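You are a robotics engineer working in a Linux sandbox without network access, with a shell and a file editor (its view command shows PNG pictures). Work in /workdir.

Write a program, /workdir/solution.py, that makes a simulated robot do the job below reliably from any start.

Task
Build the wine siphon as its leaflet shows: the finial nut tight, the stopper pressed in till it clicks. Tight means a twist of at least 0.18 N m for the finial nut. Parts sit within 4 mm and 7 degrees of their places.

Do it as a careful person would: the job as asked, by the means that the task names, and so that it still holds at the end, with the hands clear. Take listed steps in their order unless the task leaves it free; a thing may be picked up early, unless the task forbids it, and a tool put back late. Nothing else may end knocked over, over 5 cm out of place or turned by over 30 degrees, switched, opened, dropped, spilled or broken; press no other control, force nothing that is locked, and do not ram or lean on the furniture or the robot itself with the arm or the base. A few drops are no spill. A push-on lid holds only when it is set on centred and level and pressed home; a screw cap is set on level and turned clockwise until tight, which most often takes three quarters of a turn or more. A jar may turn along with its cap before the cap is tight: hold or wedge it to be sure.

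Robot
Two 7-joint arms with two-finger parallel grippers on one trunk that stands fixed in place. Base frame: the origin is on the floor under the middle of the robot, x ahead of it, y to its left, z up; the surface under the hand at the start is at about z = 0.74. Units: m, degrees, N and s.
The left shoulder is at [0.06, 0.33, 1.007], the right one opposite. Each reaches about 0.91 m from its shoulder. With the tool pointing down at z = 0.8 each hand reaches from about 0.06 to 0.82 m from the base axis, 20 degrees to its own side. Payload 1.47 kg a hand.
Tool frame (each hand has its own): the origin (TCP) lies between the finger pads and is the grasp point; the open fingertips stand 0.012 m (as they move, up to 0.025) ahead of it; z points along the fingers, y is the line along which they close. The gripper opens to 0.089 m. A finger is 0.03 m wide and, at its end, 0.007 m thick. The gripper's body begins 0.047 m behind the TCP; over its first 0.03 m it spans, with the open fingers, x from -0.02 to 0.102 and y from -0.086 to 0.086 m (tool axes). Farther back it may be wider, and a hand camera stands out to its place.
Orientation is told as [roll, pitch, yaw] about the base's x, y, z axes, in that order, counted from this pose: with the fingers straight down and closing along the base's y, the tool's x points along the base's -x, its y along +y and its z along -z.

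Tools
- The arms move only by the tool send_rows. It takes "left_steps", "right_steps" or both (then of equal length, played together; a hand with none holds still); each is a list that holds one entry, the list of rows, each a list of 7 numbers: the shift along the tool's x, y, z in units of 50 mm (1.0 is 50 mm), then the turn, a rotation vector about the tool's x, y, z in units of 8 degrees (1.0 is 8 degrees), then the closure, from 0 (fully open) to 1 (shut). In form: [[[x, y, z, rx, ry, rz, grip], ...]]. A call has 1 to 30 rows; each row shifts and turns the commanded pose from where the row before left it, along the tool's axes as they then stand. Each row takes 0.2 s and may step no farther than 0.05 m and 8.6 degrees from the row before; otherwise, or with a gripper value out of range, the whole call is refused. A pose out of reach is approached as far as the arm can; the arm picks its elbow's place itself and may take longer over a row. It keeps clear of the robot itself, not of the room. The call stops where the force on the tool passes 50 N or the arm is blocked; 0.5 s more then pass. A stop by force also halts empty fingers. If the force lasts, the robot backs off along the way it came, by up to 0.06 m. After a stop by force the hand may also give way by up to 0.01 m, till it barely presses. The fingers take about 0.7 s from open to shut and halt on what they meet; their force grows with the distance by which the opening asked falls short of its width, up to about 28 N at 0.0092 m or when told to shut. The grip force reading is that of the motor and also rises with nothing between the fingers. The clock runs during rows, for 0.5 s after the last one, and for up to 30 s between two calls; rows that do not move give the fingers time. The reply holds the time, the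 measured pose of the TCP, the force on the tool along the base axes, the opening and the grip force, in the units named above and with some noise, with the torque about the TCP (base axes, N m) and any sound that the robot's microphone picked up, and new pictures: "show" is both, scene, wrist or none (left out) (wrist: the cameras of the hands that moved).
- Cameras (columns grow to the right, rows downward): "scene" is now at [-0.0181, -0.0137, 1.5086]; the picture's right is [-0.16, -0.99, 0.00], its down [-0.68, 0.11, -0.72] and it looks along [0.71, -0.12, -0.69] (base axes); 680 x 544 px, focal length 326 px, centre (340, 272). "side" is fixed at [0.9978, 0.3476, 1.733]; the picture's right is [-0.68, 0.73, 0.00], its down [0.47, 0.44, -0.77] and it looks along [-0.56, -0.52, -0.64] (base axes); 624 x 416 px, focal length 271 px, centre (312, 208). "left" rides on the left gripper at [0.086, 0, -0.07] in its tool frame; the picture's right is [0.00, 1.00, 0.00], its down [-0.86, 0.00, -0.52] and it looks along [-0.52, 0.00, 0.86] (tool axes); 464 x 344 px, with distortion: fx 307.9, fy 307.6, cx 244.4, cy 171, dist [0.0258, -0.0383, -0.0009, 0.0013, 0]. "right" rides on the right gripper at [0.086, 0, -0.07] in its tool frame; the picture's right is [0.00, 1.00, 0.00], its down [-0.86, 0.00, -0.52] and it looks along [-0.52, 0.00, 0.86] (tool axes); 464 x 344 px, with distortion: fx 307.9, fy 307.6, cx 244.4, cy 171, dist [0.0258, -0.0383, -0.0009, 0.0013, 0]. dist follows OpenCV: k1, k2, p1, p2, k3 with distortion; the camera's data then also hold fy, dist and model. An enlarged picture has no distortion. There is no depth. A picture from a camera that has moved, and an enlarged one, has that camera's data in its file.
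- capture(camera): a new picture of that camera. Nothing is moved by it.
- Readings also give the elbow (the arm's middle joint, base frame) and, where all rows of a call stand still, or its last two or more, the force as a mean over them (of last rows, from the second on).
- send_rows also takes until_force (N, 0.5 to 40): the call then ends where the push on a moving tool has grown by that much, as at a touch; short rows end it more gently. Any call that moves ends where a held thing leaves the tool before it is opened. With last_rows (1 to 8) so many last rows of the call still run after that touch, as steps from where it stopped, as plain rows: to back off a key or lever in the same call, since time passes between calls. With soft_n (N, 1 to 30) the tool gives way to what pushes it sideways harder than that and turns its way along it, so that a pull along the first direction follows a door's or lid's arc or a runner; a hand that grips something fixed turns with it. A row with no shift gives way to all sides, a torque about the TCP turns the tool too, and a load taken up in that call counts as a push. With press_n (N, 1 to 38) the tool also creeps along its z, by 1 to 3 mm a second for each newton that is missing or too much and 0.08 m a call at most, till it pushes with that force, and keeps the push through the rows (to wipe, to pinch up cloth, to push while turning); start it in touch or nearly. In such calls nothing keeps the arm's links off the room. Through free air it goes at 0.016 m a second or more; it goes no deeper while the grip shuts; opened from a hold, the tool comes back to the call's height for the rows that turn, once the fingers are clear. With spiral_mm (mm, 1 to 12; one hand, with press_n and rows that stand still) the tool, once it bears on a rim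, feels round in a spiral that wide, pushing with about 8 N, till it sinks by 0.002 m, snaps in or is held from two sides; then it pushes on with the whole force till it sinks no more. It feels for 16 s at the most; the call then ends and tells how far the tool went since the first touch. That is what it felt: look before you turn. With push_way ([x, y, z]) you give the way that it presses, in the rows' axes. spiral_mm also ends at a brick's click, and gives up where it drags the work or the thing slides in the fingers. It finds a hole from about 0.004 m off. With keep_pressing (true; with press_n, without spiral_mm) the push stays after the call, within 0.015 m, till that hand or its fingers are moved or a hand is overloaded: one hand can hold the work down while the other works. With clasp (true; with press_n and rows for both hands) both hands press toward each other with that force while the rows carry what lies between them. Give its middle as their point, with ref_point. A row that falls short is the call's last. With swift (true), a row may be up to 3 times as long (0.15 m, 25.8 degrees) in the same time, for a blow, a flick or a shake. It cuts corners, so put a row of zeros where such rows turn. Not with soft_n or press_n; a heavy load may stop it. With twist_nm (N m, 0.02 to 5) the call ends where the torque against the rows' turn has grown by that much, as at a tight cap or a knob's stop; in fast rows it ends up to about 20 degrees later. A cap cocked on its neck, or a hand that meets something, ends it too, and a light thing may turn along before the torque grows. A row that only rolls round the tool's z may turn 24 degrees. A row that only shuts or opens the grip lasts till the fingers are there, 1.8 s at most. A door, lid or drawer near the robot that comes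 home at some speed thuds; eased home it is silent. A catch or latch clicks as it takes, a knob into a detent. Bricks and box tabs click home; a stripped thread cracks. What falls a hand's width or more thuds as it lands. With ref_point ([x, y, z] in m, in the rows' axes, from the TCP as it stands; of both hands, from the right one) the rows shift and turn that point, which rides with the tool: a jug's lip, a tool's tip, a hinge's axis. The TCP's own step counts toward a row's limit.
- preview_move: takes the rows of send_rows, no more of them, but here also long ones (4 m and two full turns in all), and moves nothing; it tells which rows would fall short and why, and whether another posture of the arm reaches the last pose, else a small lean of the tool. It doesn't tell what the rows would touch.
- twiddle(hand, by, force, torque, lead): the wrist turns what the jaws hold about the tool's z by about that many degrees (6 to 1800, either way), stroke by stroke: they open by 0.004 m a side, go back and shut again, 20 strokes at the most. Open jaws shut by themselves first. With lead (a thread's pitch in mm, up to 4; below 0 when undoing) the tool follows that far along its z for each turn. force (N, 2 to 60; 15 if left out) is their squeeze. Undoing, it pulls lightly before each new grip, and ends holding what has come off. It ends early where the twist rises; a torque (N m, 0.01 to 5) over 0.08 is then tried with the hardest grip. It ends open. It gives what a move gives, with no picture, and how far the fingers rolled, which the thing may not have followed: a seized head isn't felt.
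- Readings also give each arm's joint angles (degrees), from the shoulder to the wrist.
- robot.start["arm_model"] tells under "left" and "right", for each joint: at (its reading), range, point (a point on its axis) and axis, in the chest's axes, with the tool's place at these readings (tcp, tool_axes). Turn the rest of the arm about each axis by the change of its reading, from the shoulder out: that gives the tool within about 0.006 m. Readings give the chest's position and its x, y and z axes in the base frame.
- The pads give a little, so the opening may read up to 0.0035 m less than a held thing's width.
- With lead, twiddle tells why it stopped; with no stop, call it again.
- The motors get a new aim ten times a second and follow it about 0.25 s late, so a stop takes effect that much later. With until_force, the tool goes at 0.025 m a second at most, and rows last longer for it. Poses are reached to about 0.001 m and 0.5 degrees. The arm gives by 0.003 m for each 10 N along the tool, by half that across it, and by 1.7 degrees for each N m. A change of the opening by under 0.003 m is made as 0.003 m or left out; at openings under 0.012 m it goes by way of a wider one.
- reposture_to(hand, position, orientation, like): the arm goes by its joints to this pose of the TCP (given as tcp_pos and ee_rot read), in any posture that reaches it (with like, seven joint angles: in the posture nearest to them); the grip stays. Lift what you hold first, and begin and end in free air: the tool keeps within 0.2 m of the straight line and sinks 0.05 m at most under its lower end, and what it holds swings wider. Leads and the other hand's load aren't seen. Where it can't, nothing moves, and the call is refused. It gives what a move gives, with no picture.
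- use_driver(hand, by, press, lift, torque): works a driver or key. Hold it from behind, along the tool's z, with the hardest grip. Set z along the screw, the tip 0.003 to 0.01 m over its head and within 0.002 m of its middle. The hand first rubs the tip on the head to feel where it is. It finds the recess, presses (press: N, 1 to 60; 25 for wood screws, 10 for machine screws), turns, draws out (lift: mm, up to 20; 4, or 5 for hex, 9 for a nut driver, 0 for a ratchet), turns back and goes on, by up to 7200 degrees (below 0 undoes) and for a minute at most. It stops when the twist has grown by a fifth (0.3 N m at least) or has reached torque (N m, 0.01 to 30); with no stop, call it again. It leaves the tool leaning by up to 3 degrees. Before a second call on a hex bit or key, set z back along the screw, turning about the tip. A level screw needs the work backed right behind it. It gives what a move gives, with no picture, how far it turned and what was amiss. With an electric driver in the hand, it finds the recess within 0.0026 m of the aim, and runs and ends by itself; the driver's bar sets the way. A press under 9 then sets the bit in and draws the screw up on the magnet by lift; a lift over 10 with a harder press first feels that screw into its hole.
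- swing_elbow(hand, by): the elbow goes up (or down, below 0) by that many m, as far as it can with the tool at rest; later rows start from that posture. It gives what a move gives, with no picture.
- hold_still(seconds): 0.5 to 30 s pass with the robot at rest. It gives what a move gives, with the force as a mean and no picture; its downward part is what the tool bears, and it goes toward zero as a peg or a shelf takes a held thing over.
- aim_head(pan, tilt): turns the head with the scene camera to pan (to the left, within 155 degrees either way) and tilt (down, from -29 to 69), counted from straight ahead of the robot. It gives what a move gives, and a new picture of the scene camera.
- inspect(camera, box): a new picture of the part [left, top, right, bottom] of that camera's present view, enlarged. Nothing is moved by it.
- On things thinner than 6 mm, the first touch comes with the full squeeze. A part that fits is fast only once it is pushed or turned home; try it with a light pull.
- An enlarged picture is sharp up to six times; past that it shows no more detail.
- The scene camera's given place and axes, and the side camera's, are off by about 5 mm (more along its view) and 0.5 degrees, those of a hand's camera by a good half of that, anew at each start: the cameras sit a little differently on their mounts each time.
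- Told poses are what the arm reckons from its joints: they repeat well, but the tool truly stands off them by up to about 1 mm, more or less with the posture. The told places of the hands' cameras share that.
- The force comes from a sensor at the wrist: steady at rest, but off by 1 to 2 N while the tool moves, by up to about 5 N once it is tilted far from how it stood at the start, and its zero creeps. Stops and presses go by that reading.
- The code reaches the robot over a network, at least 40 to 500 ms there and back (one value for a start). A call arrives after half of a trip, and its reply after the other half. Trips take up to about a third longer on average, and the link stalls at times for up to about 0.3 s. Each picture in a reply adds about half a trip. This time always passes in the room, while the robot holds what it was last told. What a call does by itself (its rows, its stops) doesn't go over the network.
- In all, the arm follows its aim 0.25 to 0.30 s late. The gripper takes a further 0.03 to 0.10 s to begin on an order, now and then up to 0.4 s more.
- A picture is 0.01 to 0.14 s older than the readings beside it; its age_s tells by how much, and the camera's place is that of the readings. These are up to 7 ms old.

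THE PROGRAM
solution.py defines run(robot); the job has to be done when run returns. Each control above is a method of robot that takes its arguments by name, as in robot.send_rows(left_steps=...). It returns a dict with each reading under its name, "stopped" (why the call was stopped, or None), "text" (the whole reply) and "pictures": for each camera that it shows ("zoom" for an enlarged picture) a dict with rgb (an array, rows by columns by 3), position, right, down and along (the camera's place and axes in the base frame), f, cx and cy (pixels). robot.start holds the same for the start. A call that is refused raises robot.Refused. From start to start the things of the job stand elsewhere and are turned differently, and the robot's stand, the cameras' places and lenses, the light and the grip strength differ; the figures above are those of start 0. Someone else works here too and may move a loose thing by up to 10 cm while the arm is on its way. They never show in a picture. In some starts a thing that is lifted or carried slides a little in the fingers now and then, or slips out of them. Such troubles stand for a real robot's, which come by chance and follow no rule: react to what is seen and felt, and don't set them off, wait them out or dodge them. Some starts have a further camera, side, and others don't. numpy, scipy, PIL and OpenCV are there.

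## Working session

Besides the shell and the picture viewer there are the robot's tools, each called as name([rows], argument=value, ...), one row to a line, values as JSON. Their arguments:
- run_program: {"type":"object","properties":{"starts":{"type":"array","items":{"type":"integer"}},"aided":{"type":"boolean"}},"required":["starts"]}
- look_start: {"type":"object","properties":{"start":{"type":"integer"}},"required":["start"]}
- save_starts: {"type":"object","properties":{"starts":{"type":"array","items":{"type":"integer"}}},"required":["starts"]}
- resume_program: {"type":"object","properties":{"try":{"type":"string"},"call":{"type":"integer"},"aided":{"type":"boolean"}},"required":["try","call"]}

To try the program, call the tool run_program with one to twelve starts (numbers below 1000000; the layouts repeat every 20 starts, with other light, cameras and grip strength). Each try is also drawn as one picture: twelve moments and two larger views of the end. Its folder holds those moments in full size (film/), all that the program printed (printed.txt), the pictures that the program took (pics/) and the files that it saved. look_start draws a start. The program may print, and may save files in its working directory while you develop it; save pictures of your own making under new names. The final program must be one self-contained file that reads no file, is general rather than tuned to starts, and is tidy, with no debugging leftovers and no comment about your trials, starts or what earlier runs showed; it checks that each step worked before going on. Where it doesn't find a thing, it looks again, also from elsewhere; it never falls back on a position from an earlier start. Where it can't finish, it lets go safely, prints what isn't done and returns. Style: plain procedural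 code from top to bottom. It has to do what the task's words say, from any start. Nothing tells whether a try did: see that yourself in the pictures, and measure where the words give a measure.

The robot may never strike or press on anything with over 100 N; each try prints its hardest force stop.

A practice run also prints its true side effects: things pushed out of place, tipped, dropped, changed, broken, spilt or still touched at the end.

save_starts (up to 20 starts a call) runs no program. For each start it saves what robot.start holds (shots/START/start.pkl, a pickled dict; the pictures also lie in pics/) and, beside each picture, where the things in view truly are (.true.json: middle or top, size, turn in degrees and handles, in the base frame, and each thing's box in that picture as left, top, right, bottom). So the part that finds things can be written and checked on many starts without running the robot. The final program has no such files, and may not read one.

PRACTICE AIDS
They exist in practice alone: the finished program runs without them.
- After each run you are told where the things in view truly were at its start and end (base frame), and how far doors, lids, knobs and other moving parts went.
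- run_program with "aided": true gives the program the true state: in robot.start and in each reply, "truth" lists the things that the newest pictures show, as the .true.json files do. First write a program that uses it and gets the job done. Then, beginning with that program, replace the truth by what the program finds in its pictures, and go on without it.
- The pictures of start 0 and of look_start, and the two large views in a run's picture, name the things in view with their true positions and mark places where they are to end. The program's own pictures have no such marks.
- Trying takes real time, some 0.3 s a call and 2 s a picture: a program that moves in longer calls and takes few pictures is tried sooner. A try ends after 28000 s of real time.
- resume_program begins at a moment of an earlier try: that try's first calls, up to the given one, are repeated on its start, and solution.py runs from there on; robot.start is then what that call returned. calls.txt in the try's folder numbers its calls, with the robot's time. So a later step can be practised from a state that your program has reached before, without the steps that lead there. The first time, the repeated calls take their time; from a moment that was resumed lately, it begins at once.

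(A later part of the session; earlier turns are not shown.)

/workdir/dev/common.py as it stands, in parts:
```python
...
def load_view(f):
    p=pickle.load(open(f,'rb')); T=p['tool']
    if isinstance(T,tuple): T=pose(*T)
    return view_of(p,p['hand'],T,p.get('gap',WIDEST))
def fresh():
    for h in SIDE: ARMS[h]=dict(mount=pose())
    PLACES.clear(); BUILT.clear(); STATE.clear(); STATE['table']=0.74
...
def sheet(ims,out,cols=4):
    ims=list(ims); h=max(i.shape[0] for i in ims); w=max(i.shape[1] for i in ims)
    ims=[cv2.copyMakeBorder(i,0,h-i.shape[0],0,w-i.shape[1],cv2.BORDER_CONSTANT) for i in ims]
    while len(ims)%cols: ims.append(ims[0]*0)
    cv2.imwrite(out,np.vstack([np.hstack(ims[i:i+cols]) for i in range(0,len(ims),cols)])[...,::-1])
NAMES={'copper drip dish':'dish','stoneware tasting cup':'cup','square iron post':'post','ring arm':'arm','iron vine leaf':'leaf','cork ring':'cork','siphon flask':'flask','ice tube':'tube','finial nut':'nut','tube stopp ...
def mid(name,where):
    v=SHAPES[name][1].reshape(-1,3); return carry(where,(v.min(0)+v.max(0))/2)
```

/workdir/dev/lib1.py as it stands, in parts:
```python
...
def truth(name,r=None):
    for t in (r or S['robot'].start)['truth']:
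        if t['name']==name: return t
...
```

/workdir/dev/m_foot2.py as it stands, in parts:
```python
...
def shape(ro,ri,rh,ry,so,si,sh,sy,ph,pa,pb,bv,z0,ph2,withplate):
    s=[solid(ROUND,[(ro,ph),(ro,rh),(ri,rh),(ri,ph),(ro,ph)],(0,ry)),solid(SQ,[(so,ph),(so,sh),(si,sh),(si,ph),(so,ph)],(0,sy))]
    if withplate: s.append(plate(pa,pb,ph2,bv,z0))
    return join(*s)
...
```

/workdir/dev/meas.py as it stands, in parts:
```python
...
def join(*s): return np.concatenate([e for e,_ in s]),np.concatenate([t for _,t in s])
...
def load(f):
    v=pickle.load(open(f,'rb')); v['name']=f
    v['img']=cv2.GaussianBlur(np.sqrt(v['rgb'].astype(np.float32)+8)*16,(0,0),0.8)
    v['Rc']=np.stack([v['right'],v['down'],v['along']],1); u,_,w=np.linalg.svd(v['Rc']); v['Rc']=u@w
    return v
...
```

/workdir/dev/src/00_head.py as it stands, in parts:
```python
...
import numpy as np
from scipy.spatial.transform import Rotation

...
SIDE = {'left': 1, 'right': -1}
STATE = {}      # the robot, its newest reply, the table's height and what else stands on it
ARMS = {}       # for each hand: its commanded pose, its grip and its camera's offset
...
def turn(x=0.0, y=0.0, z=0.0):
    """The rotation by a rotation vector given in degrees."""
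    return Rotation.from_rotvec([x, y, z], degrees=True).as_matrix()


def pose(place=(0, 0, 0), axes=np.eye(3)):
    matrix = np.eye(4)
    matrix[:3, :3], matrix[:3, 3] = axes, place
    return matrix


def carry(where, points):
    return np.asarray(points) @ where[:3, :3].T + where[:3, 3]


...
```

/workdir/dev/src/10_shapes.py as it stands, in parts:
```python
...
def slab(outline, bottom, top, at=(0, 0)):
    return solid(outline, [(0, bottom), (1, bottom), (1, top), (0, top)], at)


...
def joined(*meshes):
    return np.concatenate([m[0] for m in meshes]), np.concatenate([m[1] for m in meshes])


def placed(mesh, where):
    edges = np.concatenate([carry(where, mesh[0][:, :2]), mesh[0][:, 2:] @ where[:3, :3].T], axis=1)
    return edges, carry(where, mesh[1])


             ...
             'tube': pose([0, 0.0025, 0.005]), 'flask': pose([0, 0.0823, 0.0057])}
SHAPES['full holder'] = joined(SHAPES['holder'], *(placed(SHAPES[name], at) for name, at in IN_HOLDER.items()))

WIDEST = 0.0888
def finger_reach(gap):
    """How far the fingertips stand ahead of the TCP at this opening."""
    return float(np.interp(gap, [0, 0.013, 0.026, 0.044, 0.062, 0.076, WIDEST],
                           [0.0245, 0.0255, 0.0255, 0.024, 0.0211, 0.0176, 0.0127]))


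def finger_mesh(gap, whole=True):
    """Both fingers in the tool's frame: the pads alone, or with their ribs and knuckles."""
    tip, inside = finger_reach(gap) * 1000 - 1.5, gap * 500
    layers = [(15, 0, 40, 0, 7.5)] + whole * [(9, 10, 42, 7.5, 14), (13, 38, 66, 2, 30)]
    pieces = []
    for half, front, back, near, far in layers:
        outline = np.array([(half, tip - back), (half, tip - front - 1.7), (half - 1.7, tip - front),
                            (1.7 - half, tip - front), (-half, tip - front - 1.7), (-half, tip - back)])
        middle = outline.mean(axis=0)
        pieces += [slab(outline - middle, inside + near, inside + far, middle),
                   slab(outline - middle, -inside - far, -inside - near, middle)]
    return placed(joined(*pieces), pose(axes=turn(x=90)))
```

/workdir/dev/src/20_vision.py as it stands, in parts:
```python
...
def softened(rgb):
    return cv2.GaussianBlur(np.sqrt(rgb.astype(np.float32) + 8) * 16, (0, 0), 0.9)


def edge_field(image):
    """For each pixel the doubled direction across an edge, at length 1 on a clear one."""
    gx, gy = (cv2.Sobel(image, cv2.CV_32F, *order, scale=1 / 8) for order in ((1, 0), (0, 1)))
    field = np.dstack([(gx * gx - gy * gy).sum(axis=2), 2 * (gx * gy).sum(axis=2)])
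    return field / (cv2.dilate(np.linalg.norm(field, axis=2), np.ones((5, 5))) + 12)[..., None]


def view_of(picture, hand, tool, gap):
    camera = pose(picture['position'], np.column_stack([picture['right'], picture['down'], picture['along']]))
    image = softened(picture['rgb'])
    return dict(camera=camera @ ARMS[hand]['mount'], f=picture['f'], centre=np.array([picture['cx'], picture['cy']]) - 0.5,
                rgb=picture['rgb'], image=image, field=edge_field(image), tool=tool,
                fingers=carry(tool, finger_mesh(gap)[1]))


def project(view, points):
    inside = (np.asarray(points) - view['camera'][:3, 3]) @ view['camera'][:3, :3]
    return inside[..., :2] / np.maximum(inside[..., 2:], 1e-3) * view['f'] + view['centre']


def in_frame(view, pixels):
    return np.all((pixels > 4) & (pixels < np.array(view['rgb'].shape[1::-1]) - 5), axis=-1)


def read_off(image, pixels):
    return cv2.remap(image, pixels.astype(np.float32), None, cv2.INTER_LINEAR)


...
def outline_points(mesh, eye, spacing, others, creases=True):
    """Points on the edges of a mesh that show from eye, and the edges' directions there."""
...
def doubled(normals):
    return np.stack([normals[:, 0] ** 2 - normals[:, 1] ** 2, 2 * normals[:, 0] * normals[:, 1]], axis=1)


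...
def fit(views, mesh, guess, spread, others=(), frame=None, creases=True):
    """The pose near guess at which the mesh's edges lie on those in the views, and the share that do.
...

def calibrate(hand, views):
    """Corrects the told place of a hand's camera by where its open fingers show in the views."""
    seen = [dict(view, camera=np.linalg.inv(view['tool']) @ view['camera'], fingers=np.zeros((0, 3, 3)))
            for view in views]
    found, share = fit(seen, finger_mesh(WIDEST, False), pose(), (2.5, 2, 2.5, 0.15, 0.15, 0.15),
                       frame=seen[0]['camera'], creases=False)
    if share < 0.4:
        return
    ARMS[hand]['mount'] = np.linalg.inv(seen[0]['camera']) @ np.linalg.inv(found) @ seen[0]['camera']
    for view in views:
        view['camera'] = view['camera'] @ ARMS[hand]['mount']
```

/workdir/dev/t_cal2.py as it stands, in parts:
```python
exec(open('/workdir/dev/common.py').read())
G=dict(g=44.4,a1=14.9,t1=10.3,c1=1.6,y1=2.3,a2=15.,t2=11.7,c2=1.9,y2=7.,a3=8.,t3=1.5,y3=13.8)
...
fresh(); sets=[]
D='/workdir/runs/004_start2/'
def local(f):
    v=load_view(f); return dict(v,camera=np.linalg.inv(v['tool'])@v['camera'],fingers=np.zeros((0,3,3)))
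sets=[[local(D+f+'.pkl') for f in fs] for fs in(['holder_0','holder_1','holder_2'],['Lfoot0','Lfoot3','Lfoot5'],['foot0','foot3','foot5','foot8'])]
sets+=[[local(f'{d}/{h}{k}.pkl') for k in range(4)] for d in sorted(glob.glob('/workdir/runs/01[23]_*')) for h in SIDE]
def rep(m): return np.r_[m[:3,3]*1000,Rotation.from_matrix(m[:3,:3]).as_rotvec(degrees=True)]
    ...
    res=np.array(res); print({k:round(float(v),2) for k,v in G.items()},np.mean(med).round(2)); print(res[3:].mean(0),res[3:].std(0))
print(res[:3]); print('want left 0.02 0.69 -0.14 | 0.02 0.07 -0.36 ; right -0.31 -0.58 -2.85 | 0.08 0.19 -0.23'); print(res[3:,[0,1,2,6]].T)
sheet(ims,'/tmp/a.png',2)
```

View /tmp/a.png

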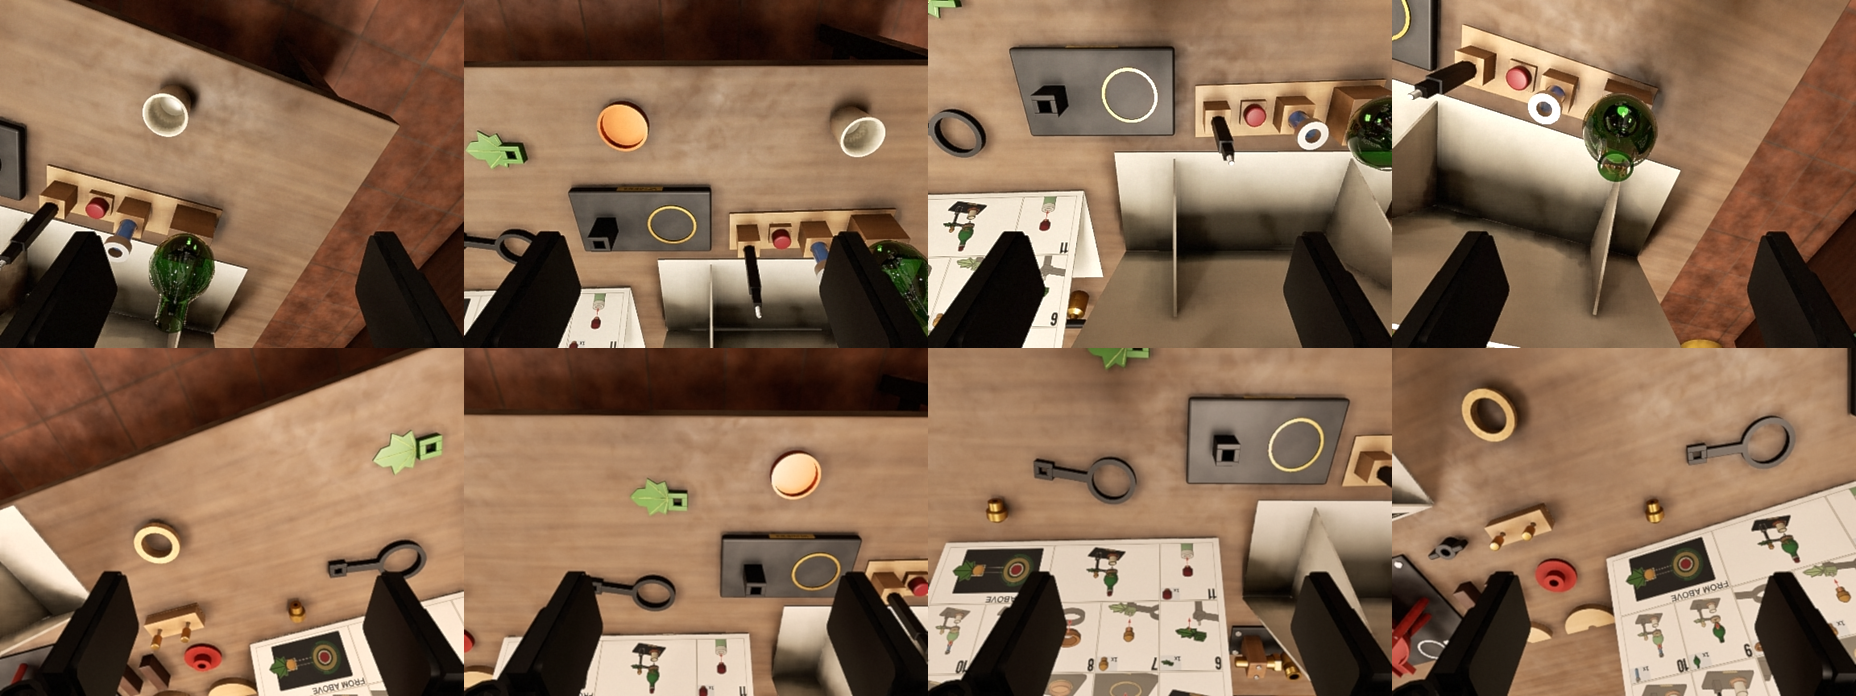

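```bash
cd /workdir/dev; python3 - <<'E'
import re
s=open('src/10_shapes.py').read()
a=s.index('def finger_mesh')
s=s[:a]+'''def finger_mesh(gap, whole=True):
    """Both fingers in the tool's frame: pad, plate and rib, and if whole the knuckle too."""
    tip, inside = finger_reach(gap) * 1000, gap * 500
    layers = [(14.9, 2, 41, 2.1, 0, 2.4), (15.55, 0.5, 41, 2.7, 2.4, 6.9), (7.1, 11.1, 53, 1, 6.9, 14)]
    pieces = []
    for half, front, back, bevel, near, far in layers + whole * [(13, 38, 66, 1, 2, 30)]:
        outline = np.array([(half, tip - back), (half, tip - front - bevel), (half - bevel, tip - front),
                            (bevel - half, tip - front), (-half, tip - front - bevel), (-half, tip - back)])
        middle = outline.mean(axis=0)
        pieces += [slab(outline - middle, inside + near, inside + far, middle),
                   slab(outline - middle, -inside - far, -inside - near, middle)]
    return placed(joined(*pieces), pose(axes=turn(x=90)))


'''
open('src/10_shapes.py','w').write(s)
s=open('src/20_vision.py').read()
a=s.index('def calibrate')
s=s[:a]+'''def calibrate(hand, views):
    """Corrects the told place of a hand's camera by where its open fingers show in the views."""
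    seen = [dict(view, camera=np.linalg.inv(view['tool']) @ view['camera'], fingers=np.zeros((0, 3, 3)))
            for view in views]
    camera = seen[0]['camera']
    fits = [fit(seen, finger_mesh(WIDEST, False), pose(camera[:3, 2] * depth), (2.5, 2.5, 4, 0.15, 0.15, 0.15),
                frame=camera, creases=False) for depth in (-0.006, 0, 0.006)]
    found, share = max(fits, key=lambda result: result[1])
    if share > 0.45:
        mount = np.linalg.inv(camera) @ np.linalg.inv(found) @ camera
        ARMS[hand]['mount'] = ARMS[hand]['mount'] @ mount
        for view in views:
            view['camera'] = view['camera'] @ mount
    return share


'''
open('src/20_vision.py','w').write(s)
E
cat > t_cal.py <<'E'
exec(open('/workdir/dev/common.py').read())
fresh(); ims=[]
def rep(h):
    m=ARMS[h]['mount']; return np.r_[m[:3,3]*1000,Rotation.from_matrix(m[:3,:3]).as_rotvec(degrees=True)]
D='/workdir/runs/004_start2/'
for h,fs in(('left',['holder_0','holder_1','holder_2']),('left',['Lfoot0','Lfoot3','Lfoot5']),('right',['foot0','foot3','foot5','foot8'])):
    fresh(); vs=[load_view(D+f+'.pkl') for f in fs]; s=calibrate(h,vs); print(h,rep(h),s)
print('want left 0.02 0.69 -0.14 | 0.02 0.07 -0.36 ; right -0.31 -0.58 -2.85 | 0.08 0.19 -0.23')
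res=[]
for d in sorted(glob.glob('/workdir/runs/01[23]_*')):
    for h in SIDE:
        fresh(); vs=[load_view(f'{d}/{h}{k}.pkl') for k in range(4)]; t=time.time(); s=calibrate(h,vs); res.append([*rep(h),s]); 
res=np.array(res); print(res[:,[0,1,2,6]].T); print(res.mean(0),res.std(0),time.time()-t)
E
python3 t_cal.py
```

```text
left [ 0.01  1.34 -0.04  0.02  0.07 -0.02] 0.614401373137951
left [ 0.39  0.8   0.07  0.06 -0.   -0.09] 0.7034891342288769
right [ 0.51 -0.08 -2.18  0.06  0.02 -0.07] 0.7360290241551901
want left 0.02 0.69 -0.14 | 0.02 0.07 -0.36 ; right -0.31 -0.58 -2.85 | 0.08 0.19 -0.23
[[  0.36  -1.68   3.74  -2.02   1.83  -0.94  -0.85   1.65   0.98  -0.84  -0.76   1.23  -2.48   1.91   0.28  -1.23  -2.7   -0.41  -0.67   0.96  -2.88   0.59]
 [ -0.55   1.25   0.55   2.38   4.25   4.85  -1.41   4.73   0.06   1.5    2.81   2.13  -0.46   4.05   3.27  -2.8   -0.63   1.5    3.15   5.2    1.59   1.49]
 [  6.18  -4.34   6.18  -2.     3.8   -0.79   2.31  -8.49  -2.74 -10.    -4.42  -0.81  -2.01  -2.77   3.81  -1.02  -6.85   0.15   3.96  -4.12  -1.35  -5.96]
 [  0.62   0.66   0.66   0.71   0.65   0.7    0.71   0.6    0.7    0.67   0.62   0.65   0.72   0.6    0.62   0.67   0.69   0.71   0.71   0.57   0.72   0.66]]
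[-0.18  1.77 -1.42  0.1   0.01 -0.02  0.67] [1.66 2.12 4.37 0.04 0.07 0.15 0.04] 0.5496015548706055
```

```bash
cd /workdir/dev; cat > src/25_find.py <<'E'
# ---------------------------------------------------------------- finding things on the table

CELL = 0.002
CORNER = np.array([0.1, -0.8])
CELLS = np.stack(np.meshgrid(np.arange(430), np.arange(720), indexing='ij'), axis=2) * CELL + CORNER
PERIOD = {'foot': 360, 'full holder': 360, 'arm': 360, 'leaf': 360, 'post': 90}


def from_above(view, level):
    """The view laid flat on a level over the table, and the cells that it shows."""
    points = np.dstack([CELLS, np.full(CELLS.shape[:2], STATE['table'] + level)])
    pixels = project(view, points)
    clear = np.full(view['rgb'].shape[:2], 255, np.uint8)
    for triangle in project(view, view['fingers']):
        cv2.fillConvexPoly(clear, triangle.round().astype(np.int32), 0)
    shown = in_frame(view, pixels) & (read_off(cv2.erode(clear, np.ones((13, 13))), pixels) > 250)
    grain = 0.4 * CELL * view['f'] / (view['camera'][2, 3] - STATE['table'] - level)
    return read_off(cv2.GaussianBlur(view['image'], (0, 0), max(0.3, grain - 0.5)), pixels), shown


def edge_map(views, level):
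    total, count = 0, 0.5
    for view in views:
        image, shown = from_above(view, level)
        total, count = total + edge_field(image) * shown[..., None], count + shown
    return cv2.GaussianBlur((total / count[..., None]).astype(np.float32), (0, 0), 0.7)


def proposals(views, mesh, period, region):
    """Likely poses of a mesh that stands on the table, by its outline from above."""
    points, directions = outline_points(mesh, np.array([0.001, 0.002, 5]), CELL / 2, [])
    flat = abs(directions[:, 2]) < 0.5
    level = np.median(points[flat, 2])
    kept = flat & (abs(points[:, 2] - level) < 0.0055)
    points, directions = points[kept], directions[kept]
    field = edge_map(views, level)
    radius = np.linalg.norm(points[:, :2], axis=1).max()
    half = int(radius / CELL) + 2
    field = cv2.copyMakeBorder(field, half, half, half, half, cv2.BORDER_CONSTANT)
    best, best_yaw = np.full(CELLS.shape[:2], -1.0), np.zeros(CELLS.shape[:2])
    for yaw in np.arange(0, period or 1, math.degrees(0.005 / radius)):
        template = np.zeros((2 * half + 1, 2 * half + 1, 2), np.float32)
        at = np.round(points @ turn(z=yaw).T / CELL).astype(int) + half
        np.add.at(template, (at[:, 0], at[:, 1]), doubled(directions @ turn(z=yaw).T * [1, -1, 0]) * [1, -1])
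        score = cv2.matchTemplate(field, template / len(points), cv2.TM_CCORR)
        best_yaw[score > best] = yaw
        best = np.maximum(best, score)
    best[~region] = -1
    found = []
    for _ in range(6):
        cell = np.unravel_index(best.argmax(), best.shape)
        found.append((pose([*CELLS[cell], STATE['table']], turn(z=best_yaw[cell])), best[cell]))
        best[np.linalg.norm(CELLS - CELLS[cell], axis=2) < 0.02] = -1
    return found


E
cat > t_det.py <<'E'
exec(open('/workdir/dev/common.py').read())
def load_set(d):
    fresh(); views=[]
    for h in SIDE:
        vs=[load_view(f) for f in sorted(glob.glob(f'{d}/{h}?.pkl'))]; calibrate(h,vs); views+=vs
    tr={NAMES[t['name']]:t for t in pickle.load(open(d+'/truth.pkl','rb')) if t['name'] in NAMES}
    return views,tr
if __name__=='__main__':
  LY=pose([-0.0176,0,0.0134],turn(y=90))
  for d in sorted(glob.glob('/workdir/runs/01[23]_*')):
    views,tr=load_set(d); t=time.time(); out=[]
    for name in ['foot','full holder','dish','cup','arm','leaf','cork','nut']:
        mesh=SHAPES[name] if name!='nut' else placed(SHAPES[name],LY)
        ps=proposals(views,mesh,PERIOD.get(name,360*(name=='nut')),np.ones(CELLS.shape[:2],bool))
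        n=name.split()[-1]
        if n not in tr: out.append(n+'?'); continue
        c=np.array(tr[n]['centre'][:2]); ds=[np.linalg.norm((mid(n,p) if n!='nut' else p[:3,3])[:2]-c) for p,s in ps]; k=int(np.argmin(ds))
        out.append(f"{n}:{k if ds[k]<0.015 else 'X'} {ps[k][1]:.2f}/{ps[1 if k==0 else 0][1]:.2f}")
    print(d[-7:],' | '.join(out),round(time.time()-t,1),flush=True)
E
python3 t_det.py
```

```text
_start0 foot:0 0.19/0.19 | holder:2 0.16/0.17 | dish:X 0.14/0.19 | cup:X 0.14/0.19 | arm:X 0.14/0.13 | leaf:X 0.18/0.20 | cork:X 0.13/0.17 | nut:X 0.23/0.23 51.7
start21 foot:0 0.22/0.19 | holder:1 0.17/0.18 | dish:X 0.16/0.17 | cup:X 0.16/0.16 | arm:X 0.13/0.14 | leaf:X 0.19/0.20 | cork:X 0.14/0.15 | nut:X 0.23/0.28 52.6
start22 foot:0 0.22/0.22 | holder:4 0.17/0.18 | dish:X 0.14/0.15 | cup:X 0.14/0.15 | arm:X 0.11/0.12 | leaf:X 0.19/0.19 | cork:X 0.12/0.14 | nut:X 0.22/0.26 55.9
start23 foot:0 0.23/0.20 | holder:4 0.17/0.19 | dish:X 0.15/0.18 | cup:X 0.15/0.16 | arm:X 0.12/0.13 | leaf:X 0.18/0.20 | cork:X 0.12/0.15 | nut:X 0.25/0.24 56.2
start24 foot:0 0.22/0.17 | holder:0 0.17/0.17 | dish:X 0.13/0.14 | cup:X 0.14/0.17 | arm:X 0.11/0.11 | leaf:X 0.17/0.18 | cork:X 0.12/0.13 | nut:X 0.22/0.23 59.0
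start25 foot:0 0.23/0.20 | holder:1 0.19/0.20 | dish:X 0.15/0.21 | cup:X 0.17/0.17 | arm:X 0.12/0.13 | leaf:X 0.20/0.19 | cork:X 0.14/0.19 | nut:X 0.21/0.22 53.5
start26 foot:0 0.22/0.17 | holder? | dish:X 0.17/0.19 | cup:X 0.16/0.17 | arm:X 0.11/0.11 | leaf:X 0.19/0.20 | cork:X 0.13/0.18 | nut:X 0.25/0.25 40.5
start27 foot:0 0.23/0.19 | holder:0 0.18/0.18 | dish:X 0.16/0.20 | cup:X 0.18/0.19 | arm:X 0.16/0.14 | leaf:X 0.20/0.19 | cork:X 0.13/0.20 | nut:X 0.23/0.27 45.7
start28 foot:0 0.23/0.21 | holder? | dish:X 0.14/0.18 | cup:X 0.14/0.18 | arm:X 0.12/0.13 | leaf:X 0.19/0.20 | cork:X 0.12/0.16 | nut:X 0.22/0.24 43.9
start29 foot:0 0.22/0.18 | holder:X 0.16/0.18 | dish:X 0.17/0.17 | cup:X 0.15/0.15 | arm:X 0.12/0.14 | leaf:X 0.19/0.18 | cork:X 0.12/0.15 | nut:X 0.22/0.29 38.4
start30 foot:0 0.22/0.21 | holder:0 0.17/0.16 | dish:X 0.15/0.19 | cup:X 0.14/0.13 | arm:X 0.12/0.14 | leaf:X 0.18/0.20 | cork:X 0.13/0.16 | nut:X 0.23/0.24 32.9
```

```bash
cd /workdir/dev; python3 - <<'E'
s=open('src/20_vision.py').read()
s=s.replace('''    image = softened(picture['rgb'])
    return dict(camera=camera @ ARMS[hand]['mount'], f=picture['f'], centre=np.array([picture['cx'], picture['cy']]) - 0.5,
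                rgb=picture['rgb'], image=image, field=edge_field(image), tool=tool,
                fingers=carry(tool, finger_mesh(gap)[1]))
''','''    image = softened(picture['rgb'])
    return dict(camera=camera @ ARMS[hand]['mount'], f=picture['f'], image=image, field=edge_field(image),
                centre=np.array([picture['cx'], picture['cy']]) - 0.5, rgb=picture['rgb'], tool=tool,
                fingers=carry(tool, finger_mesh(gap)[1]))
''')
open('src/20_vision.py','w').write(s)
s=open('src/00_head.py').read()
s=s.replace("from scipy.spatial","from scipy import fft\nfrom scipy.spatial")
open('src/00_head.py','w').write(s)
E
cat > src/25_find.py <<'E'
# ---------------------------------------------------------------- finding things on the table

CELL = 0.002
GRID = (432, 720)
CORNER = np.array([0.1, -0.8])
CELLS = np.stack(np.meshgrid(*map(np.arange, GRID), indexing='ij'), axis=2) * CELL + CORNER
PERIOD = {'foot': 360, 'full holder': 360, 'arm': 360, 'leaf': 360, 'post': 90}


def from_above(view, level):
    """The view laid flat on a level over the table, and the cells that it shows."""
    eye, height = view['camera'][:3, 3], STATE['table'] + level
    lens = np.array([[view['f'], 0, view['centre'][0]], [0, view['f'], view['centre'][1]], [0, 0, 1]])
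    warp = lens @ view['camera'][:3, :3].T @ np.column_stack([[0, CELL, 0], [CELL, 0, 0], [*CORNER, height] - eye])
    clear = np.full(view['rgb'].shape[:2], 255, np.uint8)
    for triangle in project(view, view['fingers']):
        cv2.fillConvexPoly(clear, triangle.round().astype(np.int32), 0)
    clear = cv2.erode(clear, np.ones((11, 11)), borderValue=0)
    smooth = cv2.GaussianBlur(view['image'], (0, 0), max(0.3, 0.4 * CELL * view['f'] / (eye[2] - height) - 0.5))
    image, shown = (cv2.warpPerspective(layer, warp, GRID[::-1], flags=cv2.INTER_LINEAR | cv2.WARP_INVERSE_MAP)
                    for layer in (smooth, clear))
    near = cv2.circle(np.zeros(GRID, np.uint8), ((eye[:2] - CORNER) / CELL)[::-1].astype(int).tolist(),
                      int(1.7 * (eye[2] - height) / CELL), 1, -1)
    return image, (shown > 250) & (near > 0)


def edge_map(views, level):
    total, count = np.zeros((*GRID, 2), np.float32), np.full(GRID, 0.5, np.float32)
    for view in views:
        image, shown = from_above(view, level)
        total += edge_field(image) * shown[..., None]
        count += shown
    return cv2.GaussianBlur(total / count[..., None], (0, 0), 0.7)


def proposals(views, mesh, period, region):
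    """Likely poses of a mesh that stands on the table, by its outline from above."""
    points, directions = outline_points(mesh, np.array([0.001, 0.002, 5]), CELL / 2, [])
    flat = abs(directions[:, 2]) < 0.5
    level = np.median(points[flat, 2])
    kept = flat & (abs(points[:, 2] - level) < 0.0055)
    points, directions = points[kept], directions[kept]
    spectrum = fft.fft2(edge_map(views, level).view(np.complex64)[..., 0])
    best, best_yaw = np.full(GRID, -1, np.float32), np.zeros(GRID)
    for yaw in np.arange(0, period or 1, math.degrees(0.006 / abs(points[:, :2]).max())):
        template = np.zeros(GRID, np.complex64)
        at = np.round(points @ turn(z=yaw).T / -CELL).astype(int)
        np.add.at(template, (at[:, 0], at[:, 1]), (directions @ turn(z=yaw).T @ [1, 1j, 0]) ** 2 / len(points))
        score = fft.ifft2(spectrum * fft.fft2(template)).real
        best_yaw[score > best] = yaw
        best = np.maximum(best, score)
    best[~region] = -1
    found = []
    for _ in range(6):
        cell = np.unravel_index(best.argmax(), GRID)
        found.append((pose([*CELLS[cell], STATE['table']], turn(z=best_yaw[cell])), best[cell]))
        cv2.circle(best, (int(cell[1]), int(cell[0])), 10, -1, -1)
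    return found


E
python3 t_det.py
```

```text
_start0 foot:0 0.35/0.26 | holder:1 0.17/0.19 | dish:2 0.27/0.32 | cup:0 0.31/0.24 | arm:0 0.28/0.22 | leaf:0 0.21/0.19 | cork:0 0.55/0.25 | nut:X 0.23/0.24 8.2
start21 foot:0 0.41/0.28 | holder:1 0.17/0.18 | dish:2 0.27/0.29 | cup:0 0.32/0.26 | arm:0 0.30/0.23 | leaf:0 0.22/0.21 | cork:0 0.46/0.28 | nut:X 0.23/0.28 7.5
start22 foot:0 0.41/0.29 | holder:4 0.17/0.18 | dish:2 0.27/0.28 | cup:0 0.33/0.27 | arm:0 0.26/0.23 | leaf:0 0.24/0.20 | cork:0 0.46/0.28 | nut:X 0.24/0.24 7.8
start23 foot:0 0.42/0.29 | holder:0 0.19/0.19 | dish:2 0.28/0.31 | cup:0 0.32/0.27 | arm:0 0.31/0.24 | leaf:X 0.19/0.22 | cork:0 0.48/0.30 | nut:X 0.25/0.26 7.0
start24 foot:0 0.39/0.27 | holder:1 0.17/0.17 | dish:2 0.29/0.31 | cup:0 0.33/0.26 | arm:0 0.30/0.24 | leaf:0 0.19/0.19 | cork:0 0.52/0.28 | nut:0 0.23/0.22 7.2
start25 foot:0 0.40/0.26 | holder:2 0.18/0.19 | dish:0 0.33/0.29 | cup:0 0.31/0.23 | arm:0 0.29/0.22 | leaf:0 0.20/0.20 | cork:0 0.48/0.26 | nut:X 0.23/0.27 6.5
start26 foot:0 0.40/0.27 | holder? | dish:3 0.31/0.37 | cup:0 0.34/0.22 | arm:0 0.32/0.26 | leaf:0 0.23/0.20 | cork:0 0.50/0.32 | nut:X 0.23/0.25 7.0
start27 foot:0 0.42/0.29 | holder:0 0.18/0.17 | dish:1 0.27/0.28 | cup:2 0.25/0.26 | arm:0 0.29/0.23 | leaf:1 0.21/0.22 | cork:0 0.41/0.27 | nut:X 0.24/0.26 6.5
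start28 foot:0 0.41/0.27 | holder? | dish:1 0.31/0.34 | cup:0 0.32/0.28 | arm:0 0.27/0.22 | leaf:1 0.20/0.20 | cork:0 0.46/0.26 | nut:X 0.22/0.24 6.6
start29 foot:0 0.41/0.28 | holder:X 0.16/0.18 | dish:3 0.28/0.31 | cup:0 0.34/0.27 | arm:0 0.29/0.24 | leaf:0 0.21/0.20 | cork:0 0.52/0.27 | nut:X 0.23/0.27 6.7
start30 foot:0 0.41/0.28 | holder:0 0.18/0.16 | dish:0 0.27/0.26 | cup:0 0.32/0.22 | arm:0 0.27/0.21 | leaf:1 0.21/0.22 | cork:0 0.45/0.26 | nut:X 0.23/0.25 6.6
```

```bash
cd /workdir/dev; cat > t_seg.py <<'E'
__name__='x'; exec(open('/workdir/dev/t_det.py').read())
ims=[]
for d in sorted(glob.glob('/workdir/runs/01[23]_*'))[:11]:
    views,tr=load_set(d); st=[]
    for v in views:
        im,sh=from_above(v,0); im=(im/16)**2-8; im[~sh]=np.nan; st.append(im)
    import warnings; warnings.simplefilter('ignore')
    m=np.nan_to_num(np.nanmedian(st,axis=0)); ims.append(np.clip(m,0,255).astype(np.uint8)[::-1,::-1][60:400,40:700])
sheet(ims,'/tmp/a.png',3)
E
python3 t_seg.py
```

```text
(no output)
```

View /tmp/a.png

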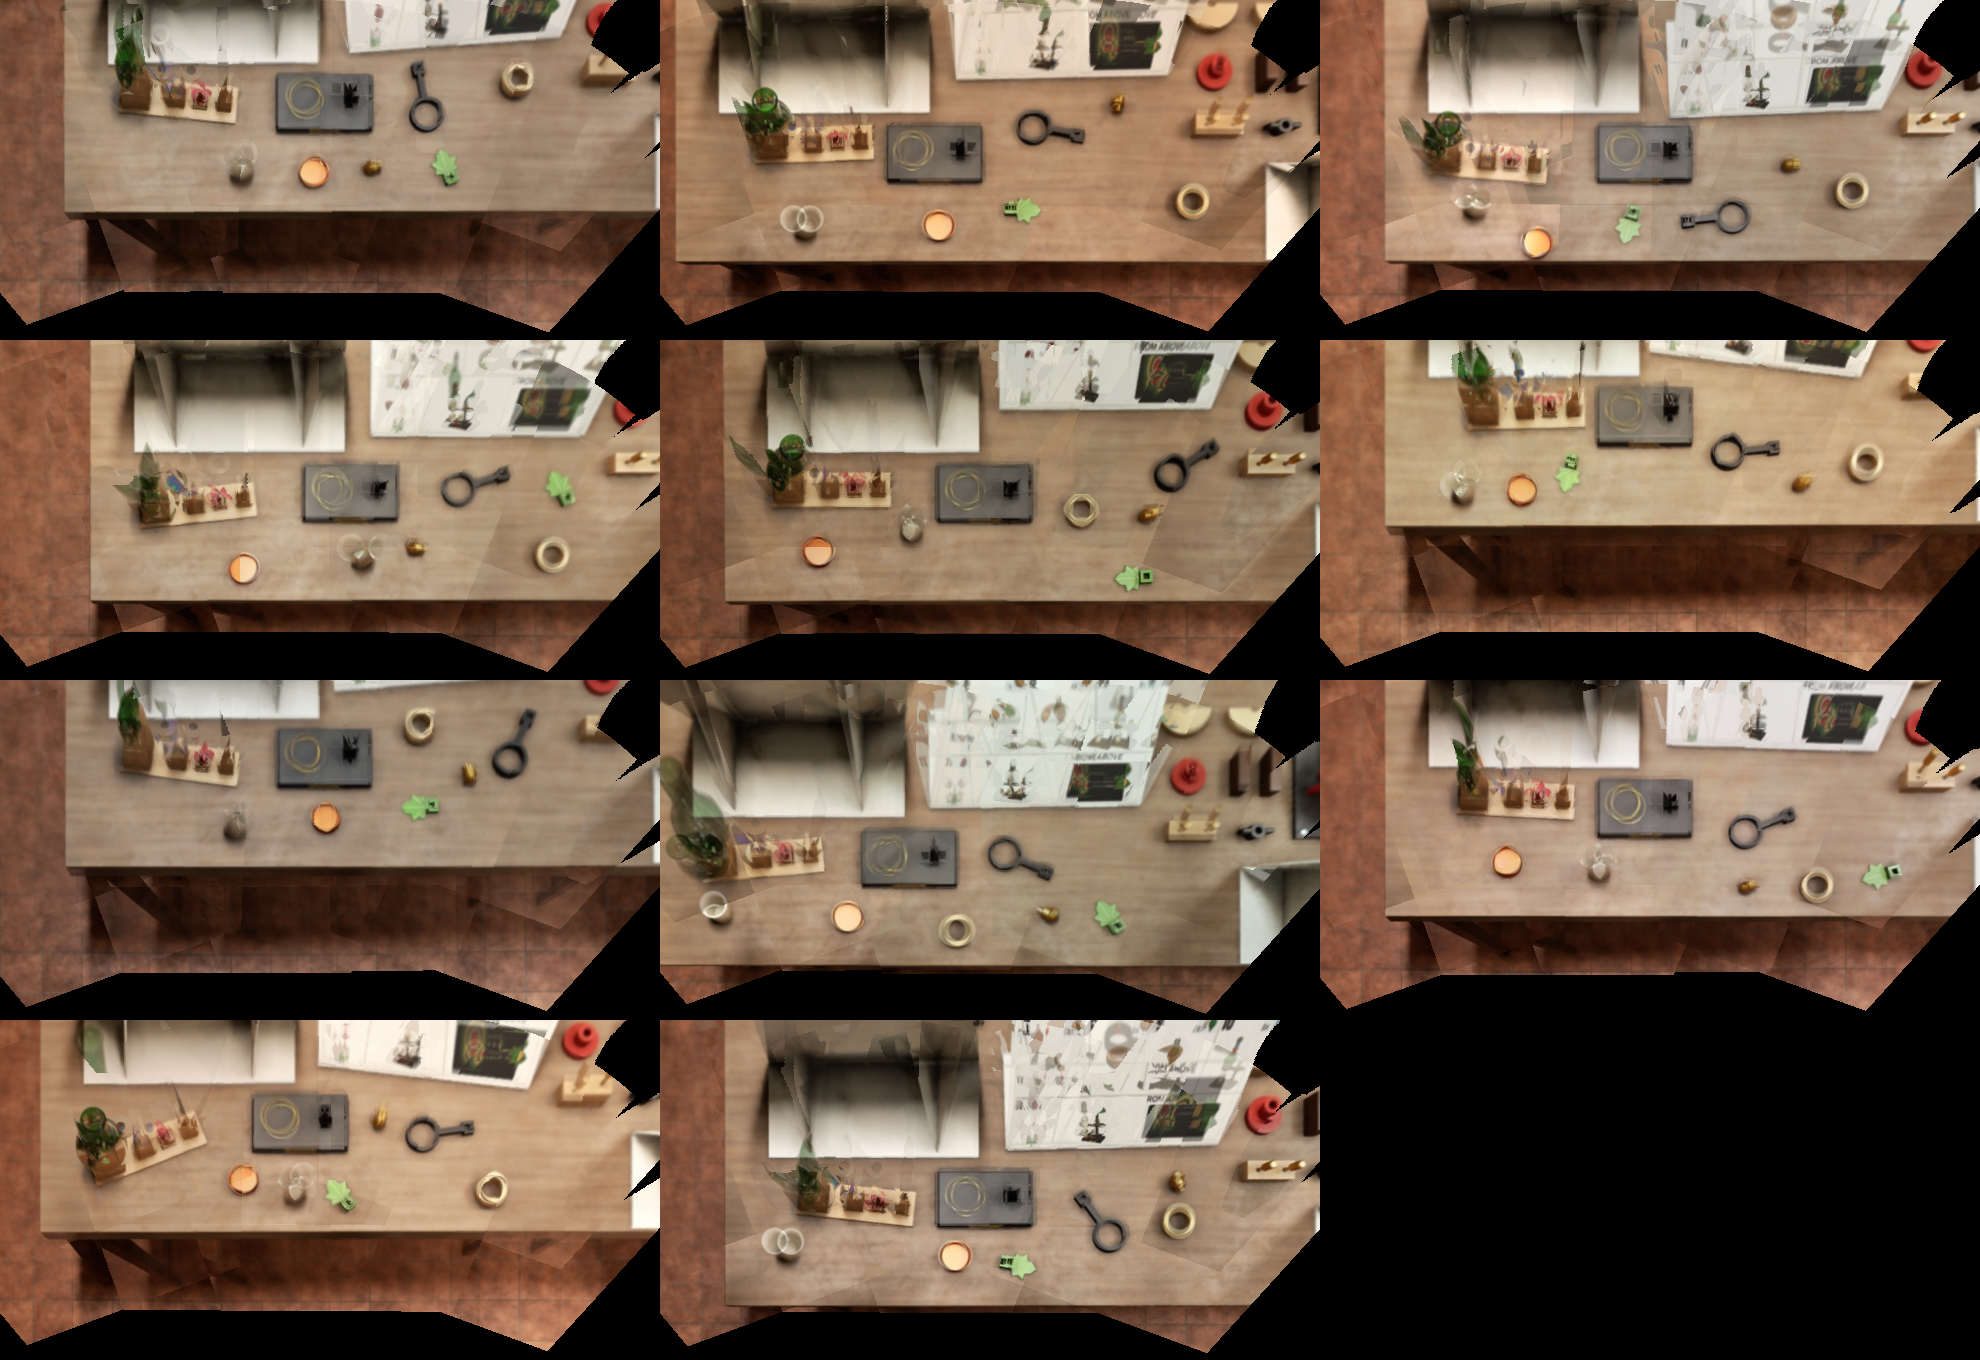

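```bash
cd /workdir/dev; cat > t_seg.py <<'E'
__name__='x'; exec(open('/workdir/dev/t_det.py').read())
def tint(image): return np.log(image[..., ::2] / image[..., 1:2])
def smooth_patches(view):
    image, shown = from_above(view, 0)
    image=np.maximum(image,1)
    slope = np.sqrt(sum((cv2.Sobel(image, cv2.CV_32F, *o, scale=1/8) ** 2).sum(axis=2) for o in ((1, 0), (0, 1))))
    calm = cv2.morphologyEx((shown & (slope < 4)).astype(np.uint8), cv2.MORPH_OPEN, np.ones((5,5)))
    n, labels, stats, _ = cv2.connectedComponentsWithStats(calm, connectivity=4)
    return [(labels==k, np.median(tint(image[labels==k]),axis=0), np.median(image[labels==k][:,1])) for k in range(1,n) if stats[k,4]>600], image, shown
ims=[]
for d in sorted(glob.glob('/workdir/runs/01[23]_*'))[1:9:2]:
    views,tr=load_set(d)
    for v in views[1:3]+views[5:8]:
        ps,im,sh=smooth_patches(v); o=np.clip((im/16)**2-8,0,255).astype(np.uint8); o[~sh]=0
        o=np.ascontiguousarray(o)
        for m,t,b in ps:
            c,_=cv2.findContours(m.astype(np.uint8),cv2.RETR_LIST,cv2.CHAIN_APPROX_NONE); cv2.drawContours(o,c,-1,(0,255,255),1)
        o=np.ascontiguousarray(o[::-1,::-1])
        for m,t,b in ps:
            dt=cv2.distanceTransform(m[::-1,::-1].astype(np.uint8),cv2.DIST_L2,3); y,x=np.unravel_index(dt.argmax(),GRID); cv2.putText(o,f'{t[0]*100:.0f},{t[1]*100:.0f}',(x-25,y),0,0.45,(0,0,255),1)
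        ys,xs=np.nonzero(sh[::-1,::-1]); x0=int(np.clip(xs.mean()-200,0,320)); ims.append(o[40:400,x0:x0+400])
sheet(ims,'/tmp/a.png',5)
E
python3 t_seg.py
```

```text
(no output)
```

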